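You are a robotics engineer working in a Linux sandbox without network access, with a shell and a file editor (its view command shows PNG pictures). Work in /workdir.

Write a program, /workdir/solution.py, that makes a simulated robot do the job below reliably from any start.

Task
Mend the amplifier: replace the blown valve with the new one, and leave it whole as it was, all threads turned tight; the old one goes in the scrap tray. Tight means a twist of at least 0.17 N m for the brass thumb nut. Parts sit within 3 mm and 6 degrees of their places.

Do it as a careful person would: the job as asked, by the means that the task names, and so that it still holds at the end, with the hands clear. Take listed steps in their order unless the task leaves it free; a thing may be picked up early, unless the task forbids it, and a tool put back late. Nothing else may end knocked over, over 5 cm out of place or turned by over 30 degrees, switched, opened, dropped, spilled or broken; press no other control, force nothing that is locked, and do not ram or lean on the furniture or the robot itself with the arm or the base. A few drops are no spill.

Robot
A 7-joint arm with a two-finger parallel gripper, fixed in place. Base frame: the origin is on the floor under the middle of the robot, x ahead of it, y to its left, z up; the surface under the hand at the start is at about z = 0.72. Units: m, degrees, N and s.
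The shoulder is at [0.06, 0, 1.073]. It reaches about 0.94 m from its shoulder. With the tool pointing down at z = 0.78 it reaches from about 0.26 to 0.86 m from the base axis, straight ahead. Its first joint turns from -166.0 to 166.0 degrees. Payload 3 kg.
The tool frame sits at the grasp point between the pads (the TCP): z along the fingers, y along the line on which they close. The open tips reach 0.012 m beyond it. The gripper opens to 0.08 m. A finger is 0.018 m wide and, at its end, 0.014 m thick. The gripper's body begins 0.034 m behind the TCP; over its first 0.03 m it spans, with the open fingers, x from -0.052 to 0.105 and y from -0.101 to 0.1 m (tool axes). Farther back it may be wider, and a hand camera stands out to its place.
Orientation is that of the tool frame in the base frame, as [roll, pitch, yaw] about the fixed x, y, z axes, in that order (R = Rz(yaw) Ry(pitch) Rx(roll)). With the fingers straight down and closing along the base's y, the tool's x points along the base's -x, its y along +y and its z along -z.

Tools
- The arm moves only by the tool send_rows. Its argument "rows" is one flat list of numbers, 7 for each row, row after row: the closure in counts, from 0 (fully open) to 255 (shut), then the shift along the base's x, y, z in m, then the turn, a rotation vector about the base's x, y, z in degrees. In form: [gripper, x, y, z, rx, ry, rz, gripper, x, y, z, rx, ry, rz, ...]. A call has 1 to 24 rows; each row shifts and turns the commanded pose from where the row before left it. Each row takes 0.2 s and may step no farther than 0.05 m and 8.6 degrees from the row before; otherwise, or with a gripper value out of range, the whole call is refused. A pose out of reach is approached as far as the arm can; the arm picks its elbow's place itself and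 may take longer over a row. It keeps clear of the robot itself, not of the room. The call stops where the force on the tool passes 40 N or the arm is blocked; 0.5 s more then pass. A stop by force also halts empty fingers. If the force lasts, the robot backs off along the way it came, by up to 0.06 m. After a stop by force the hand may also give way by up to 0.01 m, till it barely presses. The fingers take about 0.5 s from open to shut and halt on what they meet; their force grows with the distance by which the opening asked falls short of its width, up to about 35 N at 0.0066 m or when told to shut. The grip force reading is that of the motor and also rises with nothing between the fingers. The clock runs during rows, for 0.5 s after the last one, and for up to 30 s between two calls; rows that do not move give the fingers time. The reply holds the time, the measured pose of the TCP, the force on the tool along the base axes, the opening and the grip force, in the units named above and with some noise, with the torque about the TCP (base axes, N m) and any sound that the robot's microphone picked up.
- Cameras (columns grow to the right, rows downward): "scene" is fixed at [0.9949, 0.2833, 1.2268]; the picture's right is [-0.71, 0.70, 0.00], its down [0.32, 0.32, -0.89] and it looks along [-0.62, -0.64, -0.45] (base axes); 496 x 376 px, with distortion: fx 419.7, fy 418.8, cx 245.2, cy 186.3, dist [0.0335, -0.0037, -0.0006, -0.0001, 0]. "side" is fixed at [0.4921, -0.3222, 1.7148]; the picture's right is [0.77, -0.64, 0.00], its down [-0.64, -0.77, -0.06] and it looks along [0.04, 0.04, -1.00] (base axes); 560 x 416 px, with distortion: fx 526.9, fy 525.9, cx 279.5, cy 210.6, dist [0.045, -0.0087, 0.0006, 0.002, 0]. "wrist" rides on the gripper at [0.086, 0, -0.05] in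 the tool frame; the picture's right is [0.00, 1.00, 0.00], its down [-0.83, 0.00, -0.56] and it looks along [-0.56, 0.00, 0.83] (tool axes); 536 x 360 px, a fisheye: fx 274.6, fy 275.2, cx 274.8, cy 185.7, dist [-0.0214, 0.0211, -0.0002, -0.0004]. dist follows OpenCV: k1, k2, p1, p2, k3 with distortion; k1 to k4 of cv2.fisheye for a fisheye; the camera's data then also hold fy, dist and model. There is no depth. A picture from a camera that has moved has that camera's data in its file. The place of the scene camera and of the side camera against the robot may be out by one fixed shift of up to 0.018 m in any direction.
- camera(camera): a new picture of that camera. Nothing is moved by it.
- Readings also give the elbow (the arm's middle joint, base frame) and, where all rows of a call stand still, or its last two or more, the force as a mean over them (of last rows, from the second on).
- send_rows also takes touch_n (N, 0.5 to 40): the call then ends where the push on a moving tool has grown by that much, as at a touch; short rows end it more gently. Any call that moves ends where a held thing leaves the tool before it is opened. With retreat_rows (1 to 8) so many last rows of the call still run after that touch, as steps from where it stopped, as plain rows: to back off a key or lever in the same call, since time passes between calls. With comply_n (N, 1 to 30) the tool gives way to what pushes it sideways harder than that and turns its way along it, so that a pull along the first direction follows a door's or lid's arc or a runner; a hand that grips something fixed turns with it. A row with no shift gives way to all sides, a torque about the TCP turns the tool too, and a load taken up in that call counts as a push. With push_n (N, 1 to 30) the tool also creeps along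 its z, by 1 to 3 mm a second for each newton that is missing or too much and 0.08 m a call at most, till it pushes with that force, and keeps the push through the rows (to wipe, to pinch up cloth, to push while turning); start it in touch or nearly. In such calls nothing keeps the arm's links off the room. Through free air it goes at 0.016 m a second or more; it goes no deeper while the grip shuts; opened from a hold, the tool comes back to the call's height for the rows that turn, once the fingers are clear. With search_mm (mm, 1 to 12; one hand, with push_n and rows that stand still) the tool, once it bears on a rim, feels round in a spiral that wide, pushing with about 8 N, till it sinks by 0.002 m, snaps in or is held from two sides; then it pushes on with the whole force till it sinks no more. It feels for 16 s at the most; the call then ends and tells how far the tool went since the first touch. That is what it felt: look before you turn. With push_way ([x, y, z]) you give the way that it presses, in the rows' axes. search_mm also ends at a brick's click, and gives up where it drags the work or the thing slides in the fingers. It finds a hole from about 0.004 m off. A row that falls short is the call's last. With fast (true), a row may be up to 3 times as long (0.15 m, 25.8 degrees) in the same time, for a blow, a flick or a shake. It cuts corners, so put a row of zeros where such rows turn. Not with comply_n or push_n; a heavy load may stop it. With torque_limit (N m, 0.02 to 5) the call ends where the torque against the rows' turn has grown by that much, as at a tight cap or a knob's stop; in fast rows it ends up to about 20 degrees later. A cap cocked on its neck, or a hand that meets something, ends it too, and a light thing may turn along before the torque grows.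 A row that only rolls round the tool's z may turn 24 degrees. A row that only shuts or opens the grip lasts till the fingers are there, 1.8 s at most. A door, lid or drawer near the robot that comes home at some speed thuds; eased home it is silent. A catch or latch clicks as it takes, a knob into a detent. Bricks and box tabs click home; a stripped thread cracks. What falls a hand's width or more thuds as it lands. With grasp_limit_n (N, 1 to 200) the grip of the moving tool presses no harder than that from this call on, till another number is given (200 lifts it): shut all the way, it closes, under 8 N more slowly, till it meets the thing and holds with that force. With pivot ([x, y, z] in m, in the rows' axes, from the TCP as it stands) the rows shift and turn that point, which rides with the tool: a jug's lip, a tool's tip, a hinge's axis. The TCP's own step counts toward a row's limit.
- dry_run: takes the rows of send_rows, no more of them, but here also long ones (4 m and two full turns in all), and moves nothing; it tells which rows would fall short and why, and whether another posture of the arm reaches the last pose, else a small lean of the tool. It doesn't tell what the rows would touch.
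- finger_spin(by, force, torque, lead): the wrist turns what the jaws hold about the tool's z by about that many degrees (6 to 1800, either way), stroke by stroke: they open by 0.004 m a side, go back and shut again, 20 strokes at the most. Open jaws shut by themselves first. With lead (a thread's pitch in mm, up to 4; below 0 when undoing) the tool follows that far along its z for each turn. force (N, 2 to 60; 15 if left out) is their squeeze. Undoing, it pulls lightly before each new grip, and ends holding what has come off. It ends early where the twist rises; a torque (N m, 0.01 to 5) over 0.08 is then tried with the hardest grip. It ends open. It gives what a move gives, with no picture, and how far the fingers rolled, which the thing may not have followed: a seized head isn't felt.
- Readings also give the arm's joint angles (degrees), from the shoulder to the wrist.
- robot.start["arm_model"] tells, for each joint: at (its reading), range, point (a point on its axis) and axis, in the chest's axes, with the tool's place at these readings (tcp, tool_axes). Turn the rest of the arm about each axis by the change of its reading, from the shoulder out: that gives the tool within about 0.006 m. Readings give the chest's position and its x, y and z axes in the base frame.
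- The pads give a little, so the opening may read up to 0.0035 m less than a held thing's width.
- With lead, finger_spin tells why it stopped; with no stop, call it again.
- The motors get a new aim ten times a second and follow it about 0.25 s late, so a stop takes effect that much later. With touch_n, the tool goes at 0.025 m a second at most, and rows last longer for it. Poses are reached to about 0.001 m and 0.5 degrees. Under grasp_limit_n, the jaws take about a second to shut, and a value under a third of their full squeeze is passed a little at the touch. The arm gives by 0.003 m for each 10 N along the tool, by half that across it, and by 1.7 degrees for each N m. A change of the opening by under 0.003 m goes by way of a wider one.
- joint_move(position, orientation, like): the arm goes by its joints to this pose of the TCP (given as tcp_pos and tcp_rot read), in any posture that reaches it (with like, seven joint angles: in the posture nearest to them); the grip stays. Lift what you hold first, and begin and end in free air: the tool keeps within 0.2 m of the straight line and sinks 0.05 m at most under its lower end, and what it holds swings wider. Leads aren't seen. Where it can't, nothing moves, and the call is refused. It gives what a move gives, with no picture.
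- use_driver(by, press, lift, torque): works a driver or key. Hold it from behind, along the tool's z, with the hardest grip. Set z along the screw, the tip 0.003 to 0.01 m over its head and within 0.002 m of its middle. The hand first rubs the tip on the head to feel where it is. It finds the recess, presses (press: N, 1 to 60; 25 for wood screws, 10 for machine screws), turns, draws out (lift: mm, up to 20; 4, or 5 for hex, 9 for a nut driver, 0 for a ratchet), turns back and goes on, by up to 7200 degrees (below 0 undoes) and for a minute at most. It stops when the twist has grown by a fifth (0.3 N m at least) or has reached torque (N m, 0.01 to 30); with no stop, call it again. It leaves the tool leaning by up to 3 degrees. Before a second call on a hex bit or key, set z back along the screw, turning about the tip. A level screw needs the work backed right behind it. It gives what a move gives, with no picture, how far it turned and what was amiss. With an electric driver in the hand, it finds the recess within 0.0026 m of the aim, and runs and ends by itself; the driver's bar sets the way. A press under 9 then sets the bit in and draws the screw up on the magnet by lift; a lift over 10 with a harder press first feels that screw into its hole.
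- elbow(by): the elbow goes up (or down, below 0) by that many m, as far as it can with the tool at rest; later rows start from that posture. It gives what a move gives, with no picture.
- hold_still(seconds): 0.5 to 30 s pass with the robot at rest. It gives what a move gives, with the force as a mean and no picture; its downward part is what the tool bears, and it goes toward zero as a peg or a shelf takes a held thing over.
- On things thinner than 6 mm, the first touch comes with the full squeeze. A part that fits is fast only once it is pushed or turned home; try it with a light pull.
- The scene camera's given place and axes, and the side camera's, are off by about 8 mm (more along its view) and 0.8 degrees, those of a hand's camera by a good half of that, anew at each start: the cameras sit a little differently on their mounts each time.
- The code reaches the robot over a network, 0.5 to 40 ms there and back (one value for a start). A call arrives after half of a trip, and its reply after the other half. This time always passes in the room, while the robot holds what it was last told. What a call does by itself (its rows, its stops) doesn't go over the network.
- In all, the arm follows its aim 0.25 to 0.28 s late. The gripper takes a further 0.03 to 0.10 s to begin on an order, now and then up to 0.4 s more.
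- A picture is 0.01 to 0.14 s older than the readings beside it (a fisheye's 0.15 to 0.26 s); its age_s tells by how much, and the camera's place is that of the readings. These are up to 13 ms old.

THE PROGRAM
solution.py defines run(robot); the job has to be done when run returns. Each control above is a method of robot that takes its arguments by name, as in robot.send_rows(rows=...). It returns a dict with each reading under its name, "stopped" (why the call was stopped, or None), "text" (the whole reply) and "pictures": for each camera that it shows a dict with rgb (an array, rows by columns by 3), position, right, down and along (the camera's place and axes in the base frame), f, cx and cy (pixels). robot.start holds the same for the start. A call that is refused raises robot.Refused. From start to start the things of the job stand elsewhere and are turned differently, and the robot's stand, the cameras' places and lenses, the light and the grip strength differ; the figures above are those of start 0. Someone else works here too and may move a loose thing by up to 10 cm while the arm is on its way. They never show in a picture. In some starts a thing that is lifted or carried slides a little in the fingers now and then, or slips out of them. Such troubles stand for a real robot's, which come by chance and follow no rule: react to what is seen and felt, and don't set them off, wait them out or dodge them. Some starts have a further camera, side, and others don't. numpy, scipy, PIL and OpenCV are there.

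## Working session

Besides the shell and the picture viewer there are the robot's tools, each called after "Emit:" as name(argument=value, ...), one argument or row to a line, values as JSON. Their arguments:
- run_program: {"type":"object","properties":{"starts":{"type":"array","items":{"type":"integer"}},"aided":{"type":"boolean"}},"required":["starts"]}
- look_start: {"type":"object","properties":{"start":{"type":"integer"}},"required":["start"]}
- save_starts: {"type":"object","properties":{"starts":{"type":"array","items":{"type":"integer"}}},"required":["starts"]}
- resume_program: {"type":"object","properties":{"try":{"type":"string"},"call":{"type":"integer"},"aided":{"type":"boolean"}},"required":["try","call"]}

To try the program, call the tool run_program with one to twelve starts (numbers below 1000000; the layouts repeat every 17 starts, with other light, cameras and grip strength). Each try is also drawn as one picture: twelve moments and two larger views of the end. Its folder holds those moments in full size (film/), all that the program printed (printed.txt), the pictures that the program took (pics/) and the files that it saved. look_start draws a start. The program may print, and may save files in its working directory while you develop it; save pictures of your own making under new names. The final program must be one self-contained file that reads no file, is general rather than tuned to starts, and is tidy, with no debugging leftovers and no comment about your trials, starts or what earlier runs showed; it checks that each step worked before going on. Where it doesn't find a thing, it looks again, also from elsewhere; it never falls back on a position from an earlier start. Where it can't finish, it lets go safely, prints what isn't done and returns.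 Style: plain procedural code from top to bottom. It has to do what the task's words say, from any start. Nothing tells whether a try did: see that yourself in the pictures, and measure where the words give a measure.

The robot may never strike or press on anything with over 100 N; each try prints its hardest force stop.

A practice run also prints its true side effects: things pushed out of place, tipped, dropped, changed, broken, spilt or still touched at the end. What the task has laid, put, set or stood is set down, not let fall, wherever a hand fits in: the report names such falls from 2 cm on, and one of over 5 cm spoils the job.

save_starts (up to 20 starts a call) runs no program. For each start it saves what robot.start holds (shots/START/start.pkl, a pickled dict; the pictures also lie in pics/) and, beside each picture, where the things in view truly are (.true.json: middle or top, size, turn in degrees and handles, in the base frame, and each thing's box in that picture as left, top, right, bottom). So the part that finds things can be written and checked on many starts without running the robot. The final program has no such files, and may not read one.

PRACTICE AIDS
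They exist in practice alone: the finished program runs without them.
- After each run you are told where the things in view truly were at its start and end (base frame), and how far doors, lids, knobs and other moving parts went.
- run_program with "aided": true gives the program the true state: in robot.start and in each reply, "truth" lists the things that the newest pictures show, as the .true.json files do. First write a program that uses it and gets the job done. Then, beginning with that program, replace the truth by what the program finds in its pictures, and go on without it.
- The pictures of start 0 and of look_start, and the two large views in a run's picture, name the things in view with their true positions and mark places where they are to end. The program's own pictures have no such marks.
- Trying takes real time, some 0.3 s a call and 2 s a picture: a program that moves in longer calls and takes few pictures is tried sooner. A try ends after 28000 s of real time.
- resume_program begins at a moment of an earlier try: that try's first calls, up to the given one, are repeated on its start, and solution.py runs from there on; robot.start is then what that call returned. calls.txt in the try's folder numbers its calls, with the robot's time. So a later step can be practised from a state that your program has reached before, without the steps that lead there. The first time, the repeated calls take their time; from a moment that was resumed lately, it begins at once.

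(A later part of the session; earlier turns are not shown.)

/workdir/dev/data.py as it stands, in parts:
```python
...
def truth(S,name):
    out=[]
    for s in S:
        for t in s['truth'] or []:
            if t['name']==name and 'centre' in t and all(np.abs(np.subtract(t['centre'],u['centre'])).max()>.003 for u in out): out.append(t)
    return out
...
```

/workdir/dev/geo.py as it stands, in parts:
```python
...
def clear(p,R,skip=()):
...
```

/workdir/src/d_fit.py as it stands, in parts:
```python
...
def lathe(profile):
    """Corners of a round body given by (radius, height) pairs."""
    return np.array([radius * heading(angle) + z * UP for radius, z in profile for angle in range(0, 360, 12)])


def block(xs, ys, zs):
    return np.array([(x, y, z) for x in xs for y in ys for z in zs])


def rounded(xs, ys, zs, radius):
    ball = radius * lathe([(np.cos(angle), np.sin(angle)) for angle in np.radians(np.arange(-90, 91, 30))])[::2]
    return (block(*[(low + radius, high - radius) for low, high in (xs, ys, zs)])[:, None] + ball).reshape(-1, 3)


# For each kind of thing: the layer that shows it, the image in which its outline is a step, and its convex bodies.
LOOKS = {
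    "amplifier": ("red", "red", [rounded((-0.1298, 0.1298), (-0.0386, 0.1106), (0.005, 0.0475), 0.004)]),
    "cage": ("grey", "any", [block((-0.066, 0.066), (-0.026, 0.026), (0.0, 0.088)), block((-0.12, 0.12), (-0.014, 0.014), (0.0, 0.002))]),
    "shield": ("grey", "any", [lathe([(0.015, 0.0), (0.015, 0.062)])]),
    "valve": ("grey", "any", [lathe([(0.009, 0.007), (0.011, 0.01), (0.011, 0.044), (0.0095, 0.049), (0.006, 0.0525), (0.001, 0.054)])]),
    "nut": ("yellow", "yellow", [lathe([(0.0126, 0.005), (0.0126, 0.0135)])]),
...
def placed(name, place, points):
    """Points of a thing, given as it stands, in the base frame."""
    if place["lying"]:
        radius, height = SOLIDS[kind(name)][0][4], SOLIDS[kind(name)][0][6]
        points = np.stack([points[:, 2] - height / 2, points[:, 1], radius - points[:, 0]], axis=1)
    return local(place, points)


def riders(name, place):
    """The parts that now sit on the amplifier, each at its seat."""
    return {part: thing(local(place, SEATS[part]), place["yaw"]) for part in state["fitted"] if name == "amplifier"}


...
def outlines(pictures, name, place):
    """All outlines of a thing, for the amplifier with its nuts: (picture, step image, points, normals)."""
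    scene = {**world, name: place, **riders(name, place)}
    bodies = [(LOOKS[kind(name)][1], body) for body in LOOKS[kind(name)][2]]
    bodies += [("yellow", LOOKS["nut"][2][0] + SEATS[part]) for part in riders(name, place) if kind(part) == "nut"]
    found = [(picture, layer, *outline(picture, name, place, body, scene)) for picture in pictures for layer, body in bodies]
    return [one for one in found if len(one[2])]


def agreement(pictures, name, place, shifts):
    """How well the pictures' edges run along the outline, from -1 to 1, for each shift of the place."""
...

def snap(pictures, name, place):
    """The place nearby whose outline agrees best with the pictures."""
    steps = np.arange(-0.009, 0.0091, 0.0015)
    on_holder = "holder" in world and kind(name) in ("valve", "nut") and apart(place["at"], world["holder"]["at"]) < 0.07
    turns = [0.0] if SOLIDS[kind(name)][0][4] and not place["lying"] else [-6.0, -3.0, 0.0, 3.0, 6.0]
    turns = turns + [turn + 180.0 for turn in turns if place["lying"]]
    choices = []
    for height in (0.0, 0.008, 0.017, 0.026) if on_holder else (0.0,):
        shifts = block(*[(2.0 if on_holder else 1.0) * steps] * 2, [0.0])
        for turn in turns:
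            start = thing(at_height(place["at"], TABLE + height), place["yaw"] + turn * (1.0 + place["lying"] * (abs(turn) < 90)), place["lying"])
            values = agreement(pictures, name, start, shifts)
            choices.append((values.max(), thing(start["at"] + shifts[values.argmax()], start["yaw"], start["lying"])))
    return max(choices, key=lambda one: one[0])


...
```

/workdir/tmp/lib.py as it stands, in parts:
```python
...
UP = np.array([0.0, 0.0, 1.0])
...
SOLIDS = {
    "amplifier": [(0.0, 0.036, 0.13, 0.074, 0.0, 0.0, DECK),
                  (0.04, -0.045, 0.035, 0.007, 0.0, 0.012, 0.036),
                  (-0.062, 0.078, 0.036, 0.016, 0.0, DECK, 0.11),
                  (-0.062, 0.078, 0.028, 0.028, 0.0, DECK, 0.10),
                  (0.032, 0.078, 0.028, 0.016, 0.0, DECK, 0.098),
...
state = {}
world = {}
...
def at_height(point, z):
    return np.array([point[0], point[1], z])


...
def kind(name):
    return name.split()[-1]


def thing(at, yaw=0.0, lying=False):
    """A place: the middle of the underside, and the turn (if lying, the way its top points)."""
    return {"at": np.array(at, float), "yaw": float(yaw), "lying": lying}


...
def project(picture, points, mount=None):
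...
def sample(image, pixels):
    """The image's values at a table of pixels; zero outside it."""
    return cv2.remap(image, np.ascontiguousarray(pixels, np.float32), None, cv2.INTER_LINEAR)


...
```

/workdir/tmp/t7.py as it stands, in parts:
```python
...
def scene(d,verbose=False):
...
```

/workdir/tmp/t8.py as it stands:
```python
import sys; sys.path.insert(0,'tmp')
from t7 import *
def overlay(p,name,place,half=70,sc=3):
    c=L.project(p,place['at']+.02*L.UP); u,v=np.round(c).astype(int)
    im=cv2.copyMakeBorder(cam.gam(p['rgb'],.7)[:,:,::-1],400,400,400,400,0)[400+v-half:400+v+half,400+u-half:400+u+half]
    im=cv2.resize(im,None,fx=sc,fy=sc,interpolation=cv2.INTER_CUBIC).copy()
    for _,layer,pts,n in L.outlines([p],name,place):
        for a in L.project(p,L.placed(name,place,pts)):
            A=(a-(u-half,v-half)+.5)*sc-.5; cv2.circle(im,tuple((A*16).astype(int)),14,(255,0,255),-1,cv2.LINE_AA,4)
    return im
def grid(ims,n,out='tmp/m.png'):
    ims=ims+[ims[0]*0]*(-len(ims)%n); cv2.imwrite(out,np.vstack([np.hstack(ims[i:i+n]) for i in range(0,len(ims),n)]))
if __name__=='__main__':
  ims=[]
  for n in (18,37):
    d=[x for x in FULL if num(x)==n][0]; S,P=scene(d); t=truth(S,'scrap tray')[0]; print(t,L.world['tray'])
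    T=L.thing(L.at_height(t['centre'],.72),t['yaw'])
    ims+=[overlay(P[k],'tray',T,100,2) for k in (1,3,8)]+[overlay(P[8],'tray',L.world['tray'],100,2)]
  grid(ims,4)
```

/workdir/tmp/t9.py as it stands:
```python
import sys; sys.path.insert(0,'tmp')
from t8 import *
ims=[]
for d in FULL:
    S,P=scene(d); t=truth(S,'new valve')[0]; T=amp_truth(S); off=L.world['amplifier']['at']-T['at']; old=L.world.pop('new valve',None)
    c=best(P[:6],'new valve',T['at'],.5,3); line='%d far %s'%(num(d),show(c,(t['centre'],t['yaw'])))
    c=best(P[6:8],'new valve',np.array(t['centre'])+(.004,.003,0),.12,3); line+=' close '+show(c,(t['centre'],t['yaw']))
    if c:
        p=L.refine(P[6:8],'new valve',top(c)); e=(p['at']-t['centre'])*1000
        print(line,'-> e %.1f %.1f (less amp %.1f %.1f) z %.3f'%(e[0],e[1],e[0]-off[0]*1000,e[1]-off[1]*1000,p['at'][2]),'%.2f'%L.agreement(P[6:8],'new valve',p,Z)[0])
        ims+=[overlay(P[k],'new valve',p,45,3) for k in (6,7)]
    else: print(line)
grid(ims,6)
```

View /workdir/tmp/m.png

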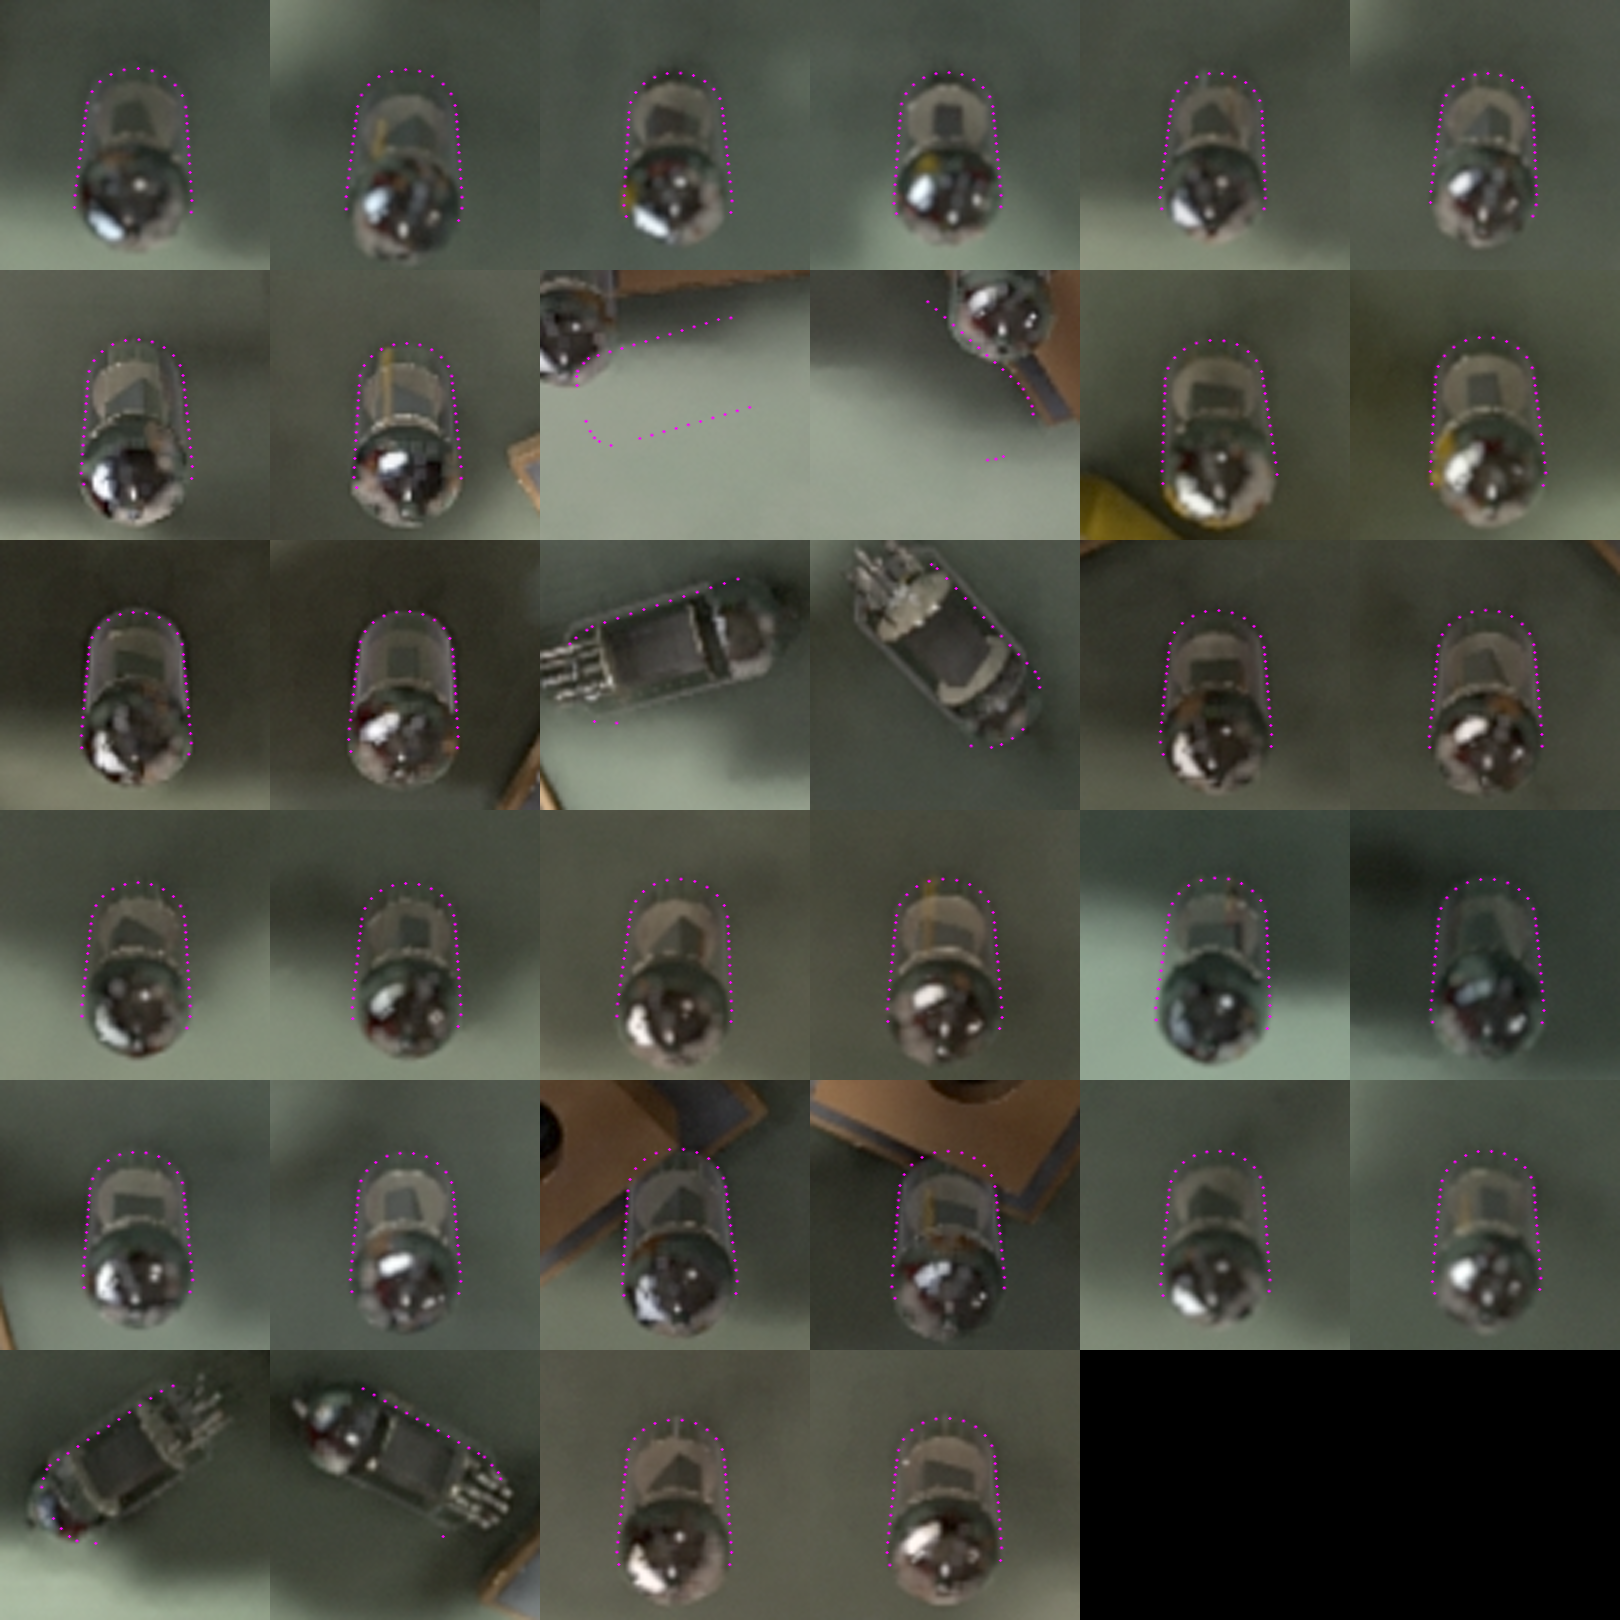

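```bash
cd /workdir; python - <<'E'
s=open('/workdir/src/d_fit.py').read()
s=s.replace('''    scene = {**world, name: place, **riders(name, place)}
''','''    scene = {**world, name: place, **riders(name, place)}
    if len(SOLIDS[kind(name)]) == 1:
        del scene[name]
''')
open('/workdir/src/d_fit.py','w').write(s)
E
cat > tmp/t10.py <<'E'
import sys; sys.path.insert(0,'tmp')
from t8 import *
D=[]
for d in FULL:
    S,P=scene(d); t=truth(S,'new valve')[0]; lying=t['tilt']>45
    p=L.thing(L.at_height(t['centre'],t['foot_top_z'][0]),t['yaw']+(90 if lying else 0),lying)
    if lying: print(t,L.world['new valve']); p['yaw']=L.world['new valve']['yaw']
    D.append((P[6:8],p,L.state['mount'],dict(L.world)))
sh=L.block(*[np.arange(-.0015,.0016,.0005)]*2,[0])
def val(bodies,lying=False,flip=0):
    L.LOOKS['valve']=('grey','any',bodies); out=[]
    for P,p,m,w in D:
        if p['lying']!=lying: continue
        L.state['mount']=m; L.world.clear(); L.world.update(w); out.append(L.agreement(P,'new valve',L.thing(p['at'],p['yaw']+flip,lying),sh*(2 if lying else 1)).max())
    return np.array(out)
def ball(r,z,h=None,lo=-90): return [(r*np.cos(a),z+(h or r)*np.sin(a)) for a in np.radians(np.arange(lo,91,15))]
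for z in (.039,.041,.043,.045):
    print('ball',z,[val([L.lathe(ball(r,z))]).mean().round(2) for r in (.010,.0105,.011,.0115)])
for z0 in (.005,.007,.009):
  for z,h in ((.041,.011),(.043,.011),(.043,.009),(.045,.008)):
    print('body',z0,z,h,[val([L.lathe([(r-.001,z0),(r,z0+.001)]+ball(r,z,h,0))]).mean().round(2) for r in (.0105,.011,.0115)],[val([L.lathe([(.01,z0),(.011,z0+.001)]+ball(.011,z,h,0))],True,f).round(2) for f in (0,180)])
E
python tmp/t10.py | sed 's/np.float64//g; s/array//g'
```

```text
{'name': 'new valve', 'centre': [0.581, 0.189, 0.731], 'size': [0.022, 0.022, 0.056], 'yaw': -176.0, 'tilt': 90, 'foot_top_z': [0.716, 0.746]} {'at': ([0.58114728, 0.18712945, 0.72      ]), 'yaw': 96.0, 'lying': True}
{'name': 'new valve', 'centre': [0.585, 0.434, 0.731], 'size': [0.022, 0.022, 0.056], 'yaw': -136.0, 'tilt': 90, 'foot_top_z': [0.715, 0.746]} {'at': ([0.58550615, 0.43429844, 0.72      ]), 'yaw': 315.0, 'lying': True}
ball 0.039 [(0.37), (0.38), (0.38), (0.36)]
ball 0.041 [(0.42), (0.45), (0.46), (0.4)]
ball 0.043 [(0.44), (0.48), (0.46), (0.37)]
ball 0.045 [(0.4), (0.41), (0.37), (0.28)]
body 0.005 0.041 0.011 [(0.45), (0.46), (0.42)] [([0.39, 0.28]), ([0.38, 0.26])]
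body 0.005 0.043 0.011 [(0.46), (0.46), (0.39)] [([0.41, 0.29]), ([0.37, 0.26])]
body 0.005 0.043 0.009 [(0.46), (0.47), (0.41)] [([0.4 , 0.28]), ([0.37, 0.25])]
body 0.005 0.045 0.008 [(0.45), (0.45), (0.37)] [([0.41, 0.28]), ([0.37, 0.26])]
body 0.007 0.041 0.011 [(0.44), (0.47), (0.43)] [([0.36, 0.29]), ([0.38, 0.26])]
body 0.007 0.043 0.011 [(0.46), (0.47), (0.4)] [([0.4 , 0.32]), ([0.38, 0.25])]
body 0.007 0.043 0.009 [(0.45), (0.47), (0.42)] [([0.37, 0.28]), ([0.37, 0.26])]
body 0.007 0.045 0.008 [(0.45), (0.45), (0.38)] [([0.41, 0.32]), ([0.39, 0.25])]
body 0.009 0.041 0.011 [(0.43), (0.46), (0.43)] [([0.42, 0.29]), ([0.38, 0.25])]
body 0.009 0.043 0.011 [(0.45), (0.46), (0.4)] [([0.36, 0.31]), ([0.39, 0.26])]
body 0.009 0.043 0.009 [(0.44), (0.46), (0.42)] [([0.42, 0.29]), ([0.39, 0.25])]
body 0.009 0.045 0.008 [(0.44), (0.45), (0.38)] [([0.4, 0.3]), ([0.39, 0.25])]
```

```bash
cd /workdir; python - <<'E'
s=open('/workdir/src/d_fit.py').read()
s=s.replace('''[lathe([(0.009, 0.007), (0.011, 0.01), (0.011, 0.044), (0.0095, 0.049), (0.006, 0.0525), (0.001, 0.054)])]),''','''[np.vstack([lathe([(0.01, 0.007), (0.0108, 0.008)]), DOME]), DOME]),''')
s=s.replace('''def rounded(xs, ys, zs, radius):
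    ball = radius * lathe([(np.cos(angle), np.sin(angle)) for angle in np.radians(np.arange(-90, 91, 30))])[::2]
    return (block(*[(low + radius, high - radius) for low, high in (xs, ys, zs)])[:, None] + ball).reshape(-1, 3)

''','''def ball(radius, step):
    return radius * lathe([(np.cos(angle), np.sin(angle)) for angle in np.radians(np.arange(-90, 91, step))])


def rounded(xs, ys, zs, radius):
    return (block(*[(low + radius, high - radius) for low, high in (xs, ys, zs)])[:, None] + ball(radius, 30)[::2]).reshape(-1, 3)


DOME = ball(0.0107, 12) + 0.0425 * UP
''')
s=s.replace('''def snap(pictures''','''def pins_shown(pictures, name, place):
    """How much the picture is striped along a lying valve's axis where its pins should be."""
    points, values = block((0.0,), (-0.004, -0.002, 0.0, 0.002, 0.004), np.arange(0.002, 0.012, 0.002)), []
    for picture in pictures:
        pixels, ahead = (project(picture, placed(name, place, points + more * UP)) for more in (0.0, 0.002))
        way = (ahead - pixels) / np.linalg.norm(ahead - pixels, axis=1, keepdims=True)
        grain = sample(picture["grain"], pixels[None])[0]
        values.append(np.mean(grain[:, 0] * (way[:, 1] ** 2 - way[:, 0] ** 2) - grain[:, 1] * 2.0 * way[:, 0] * way[:, 1]))
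    return np.mean(values)


def snap(pictures''')
open('/workdir/src/d_fit.py','w').write(s)
E
cat > tmp/t11.py <<'E'
import sys; sys.path.insert(0,'tmp')
from t8 import *
ims=[]
for n in (41,32):
    d=[x for x in FULL if num(x)==n][0]; S,P=scene(d); t=truth(S,'new valve')[0]
    for f in (90,-90):
        p=L.thing(L.at_height(t['centre'],.72),t['yaw']+f,True)
        print(n,f,[round(L.pins_shown([q],'new valve',p),2) for q in P[:8]],[round(L.agreement([q],'new valve',p,Z)[0],2) for q in P[:8]])
    ims+=[overlay(P[k],'new valve',p,45,3) for k in (3,4,6,7)]
grid(ims,4)
E
python tmp/t11.py | sed 's/np.float64//g; s/array//g'; python tmp/t9.py | sed 's/.*close//'
```

```text
41 90 [(-0.43), (-0.45), (-0.01), (-0.41), (0.0), (0.09), (-0.27), (-0.35)] [(0.21), (0.39), (0.17), (0.21), (0.0), (0.0), (0.25), (0.33)]
41 -90 [(-0.43), (-0.12), (-0.46), (-0.23), (0.0), (0.02), (0.46), (0.14)] [(0.28), (0.5), (0.25), (0.43), (0.0), (0.0), (0.25), (0.3)]
32 90 [(0.13), (0.37), (-0.14), (0.04), (0.19), (-0.43), (0.15), (0.28)] [(0.57), (0.47), (0.51), (0.34), (0.29), (0.52), (0.24), (0.15)]
32 -90 [(-0.68), (-0.29), (-0.02), (-0.14), (-0.14), (0.14), (-0.19), (-0.09)] [(0.4), (0.22), (0.37), (0.21), (0.13), (0.48), (0.23), (0.11)]
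 [0.81 0.45 1mm 18] [0.61 0.24 L13mm -135] -> e -0.5 0.1 (less amp -1.3 0.1) z 0.720 0.45
 [0.81 0.48 1mm -66] [0.61 0.27 L15mm 123] [0.55 0.23 L9mm 12] -> e 0.5 -0.3 (less amp -0.6 -0.3) z 0.720 0.52
 [0.81 0.35 2mm 131] [0.64 0.25 L20mm 32] -> e 0.1 0.7 (less amp -0.4 0.9) z 0.720 0.37
 [0.74 0.43 2mm -160] [0.57 0.27 L15mm 119] [0.39 0.27 L14mm 41] -> e -0.2 1.4 (less amp -0.1 0.3) z 0.720 0.44
 [0.34 0.27 L20mm -30] [0.28 0.21 L13mm -111] [0.26 0.48 1mm 24] -> e 0.6 -0.4 (less amp 0.1 -0.2) z 0.728 0.51
 [0.70 0.29 L11mm -96] [0.58 0.60 1mm 21] [0.51 0.27 L36mm 129] -> e 0.9 0.6 (less amp 0.6 0.7) z 0.720 0.63
 [0.60 0.52 2mm -79] [0.55 0.38 L14mm 170] [0.18 0.16 61mm -79] -> e -1.2 0.2 (less amp -0.3 -0.2) z 0.720 0.56
 [0.92 0.37 L12mm -94] [0.54 0.15 23mm 176] [0.32 0.24 L17mm 2] -> e 1.2 -13.0 (less amp 0.4 -12.8) z 0.720 0.38
 [0.78 0.43 2mm 116] [0.63 0.29 L15mm -19] -> e -0.2 1.0 (less amp -1.2 0.3) z 0.720 0.46
 [0.80 0.56 1mm 165] [0.62 0.23 L13mm -54] [0.57 0.24 L12mm 12] -> e -0.9 0.6 (less amp -0.7 0.4) z 0.720 0.54
 [0.82 0.44 2mm -167] [0.62 0.22 L12mm 34] -> e -0.7 0.8 (less amp -0.4 0.8) z 0.720 0.43
 [0.74 0.53 1mm 67] [0.61 0.28 L13mm 154] [0.16 0.18 L88mm -38] -> e -1.2 0.1 (less amp -0.8 0.3) z 0.720 0.53
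 [0.81 0.49 1mm -119] [0.65 0.29 L14mm 163] -> e -0.1 0.4 (less amp -0.8 1.0) z 0.720 0.54
 [0.62 0.43 1mm 16] [0.52 0.21 L18mm -20] [0.35 0.18 L26mm -89] -> e 0.1 -0.4 (less amp 0.2 -0.1) z 0.728 0.43
 [0.81 0.41 2mm 70] [0.60 0.26 L10mm -161] [0.60 0.21 L9mm 121] -> e -0.4 -1.9 (less amp 0.2 -1.8) z 0.720 0.39
 [0.85 0.32 L10mm -95] [0.44 0.20 12mm 136] [0.42 0.06 18mm 136] -> e 6.9 -7.2 (less amp 6.6 -7.5) z 0.720 0.30
 [0.82 0.55 2mm 35] [0.63 0.25 L11mm -76] -> e -0.0 -0.8 (less amp -0.1 -0.4) z 0.720 0.59
```

```bash
cd /workdir; ls; ls src dev tmp runs | head -150; cat src/a_head.py
```

```text
dev
pics
runs
shots
solution.py
src
start0
tmp
dev:
cam.py
data.py
dbg.py
e1.py
e10.py
e11.py
e12.py
e13.py
e14.py
e15.py
e16.py
e17.py
e18.py
e19.py
e2.py
e20.py
e21.py
e22.py
e23.py
e24.py
e3.py
e4.py
e5.py
e6.py
e7.py
e8.py
e9.py
geo.py
lay.py
lg.sh
lib0.py
mont.py
plan_map.py

runs:
002_start0
003_start0
004_start0
005_start0
006_start0
007_start0
008_start1
008_start13
008_start14
008_start15
008_start5
008_start7
009_start0
009_start1
009_start11
009_start15
010_start0
011_start0
012_start0
013_start0
014_start0
015_start0
016_start0
017_start0
018_start0
019_start0
020_start0
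021_start0
022_start0
023_start0
024_start0
025_start0
026_start0
027_start0
029_start18
030_start17
030_start19
030_start20
030_start21
030_start22
030_start23
030_start24
030_start25
030_start26
030_start27
030_start28
030_start29
031_start30
031_start31
031_start32
031_start33
032_start34
032_start37
032_start39
032_start41
032_start42
032_start43
032_start44
032_start46
032_start47
032_start48

src:
a_head.py
b_motion.py
c_camera.py
d_fit.py

tmp:
a.py
cal18.pkl
cal19.pkl
cal21.pkl
cal23.pkl
cal28.pkl
cal32.pkl
cal33.pkl
cal34.pkl
cal37.pkl
cal39.pkl
cal41.pkl
cal42.pkl
cal43.pkl
cal44.pkl
cal46.pkl
cal47.pkl
cal48.pkl
lib.py
m.png
m_scene0.png
m_scene1.png
m_side0.png
m_side1.png
m_wrist0.png
m_wrist1.png
s0_scene.png
s0_side.png
s0_wrist.png
t1.py
t10.py
t11.py
t2.py
t3.py
t4.py
t5.py
t6.py
t7.py
t8.py
t9.py
v.png
w.png
"""Replace the blown valve of the amplifier and close the amplifier again."""

import cv2
import numpy as np
from scipy import ndimage, optimize
from scipy.spatial.transform import Rotation

SHOULDER = np.array([0.06, 0.0, 1.073])
LENS = np.array([0.086, 0.0, -0.05])
GAZE = np.array([-0.562, 0.0, 0.827])
UP = np.array([0.0, 0.0, 1.0])
TABLE = 0.72

# The amplifier's frame lies on the table under the cage: x along the cage, y to the back.
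DECK = 0.048
SOCKET = -0.044
SEATS = {"left nut": np.array([-0.106, 0.0, DECK + 0.002]), "right nut": np.array([0.106, 0.0, DECK + 0.002]),
         "cage": np.array([0.0, 0.0, DECK]), "shield": np.array([SOCKET, 0.0, DECK]),
         "blown valve": np.array([SOCKET, 0.0, DECK + 0.001]), "new valve": np.array([SOCKET, 0.0, DECK + 0.001])}

# Solids are rounded upright blocks: middle x and y, half sizes x and y, corner radius, bottom, top.
SOLIDS = {
    "amplifier": [(0.0, 0.036, 0.13, 0.074, 0.0, 0.0, DECK),
                  (0.04, -0.045, 0.035, 0.007, 0.0, 0.012, 0.036),
                  (-0.062, 0.078, 0.036, 0.016, 0.0, DECK, 0.11),
                  (-0.062, 0.078, 0.028, 0.028, 0.0, DECK, 0.10),
                  (0.032, 0.078, 0.028, 0.016, 0.0, DECK, 0.098),
                  (0.032, 0.078, 0.02, 0.026, 0.0, DECK, 0.09),
                  (0.1, 0.08, 0.0, 0.0, 0.013, DECK, 0.098),
                  (0.004, 0.0, 0.0, 0.0, 0.011, DECK, 0.122),
                  (0.044, 0.0, 0.0, 0.0, 0.011, DECK, 0.122),
                  (SOCKET, 0.0, 0.0, 0.0, 0.013, DECK, 0.064),
                  (-0.106, 0.0, 0.0, 0.0, 0.003, DECK, 0.064),
                  (0.106, 0.0, 0.0, 0.0, 0.003, DECK, 0.064)],
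    "cage": [(0.0, 0.0, 0.066, 0.026, 0.0, 0.0, 0.088), (0.0, 0.0, 0.12, 0.014, 0.0, 0.0, 0.002)],
    "shield": [(0.0, 0.0, 0.0, 0.0, 0.015, 0.0, 0.062)],
    "valve": [(0.0, 0.0, 0.0, 0.0, 0.011, 0.0, 0.056)],
    "nut": [(0.0, 0.0, 0.0, 0.0, 0.012, 0.0, 0.014)],
    "tray": [(0.0, 0.0, 0.065, 0.05, 0.0, 0.0, 0.004),
             (0.0, 0.048, 0.065, 0.002, 0.0, 0.0, 0.028), (0.0, -0.048, 0.065, 0.002, 0.0, 0.0, 0.028),
             (0.063, 0.0, 0.002, 0.05, 0.0, 0.0, 0.028), (-0.063, 0.0, 0.002, 0.05, 0.0, 0.0, 0.028)],
    "holder": [(0.0, 0.0, 0.04, 0.04, 0.0, 0.0, 0.008), (0.0, 0.0, 0.023, 0.023, 0.0, 0.0, 0.026)],
}

state = {}
world = {}


class Trouble(Exception):
    """A step did not work."""
```

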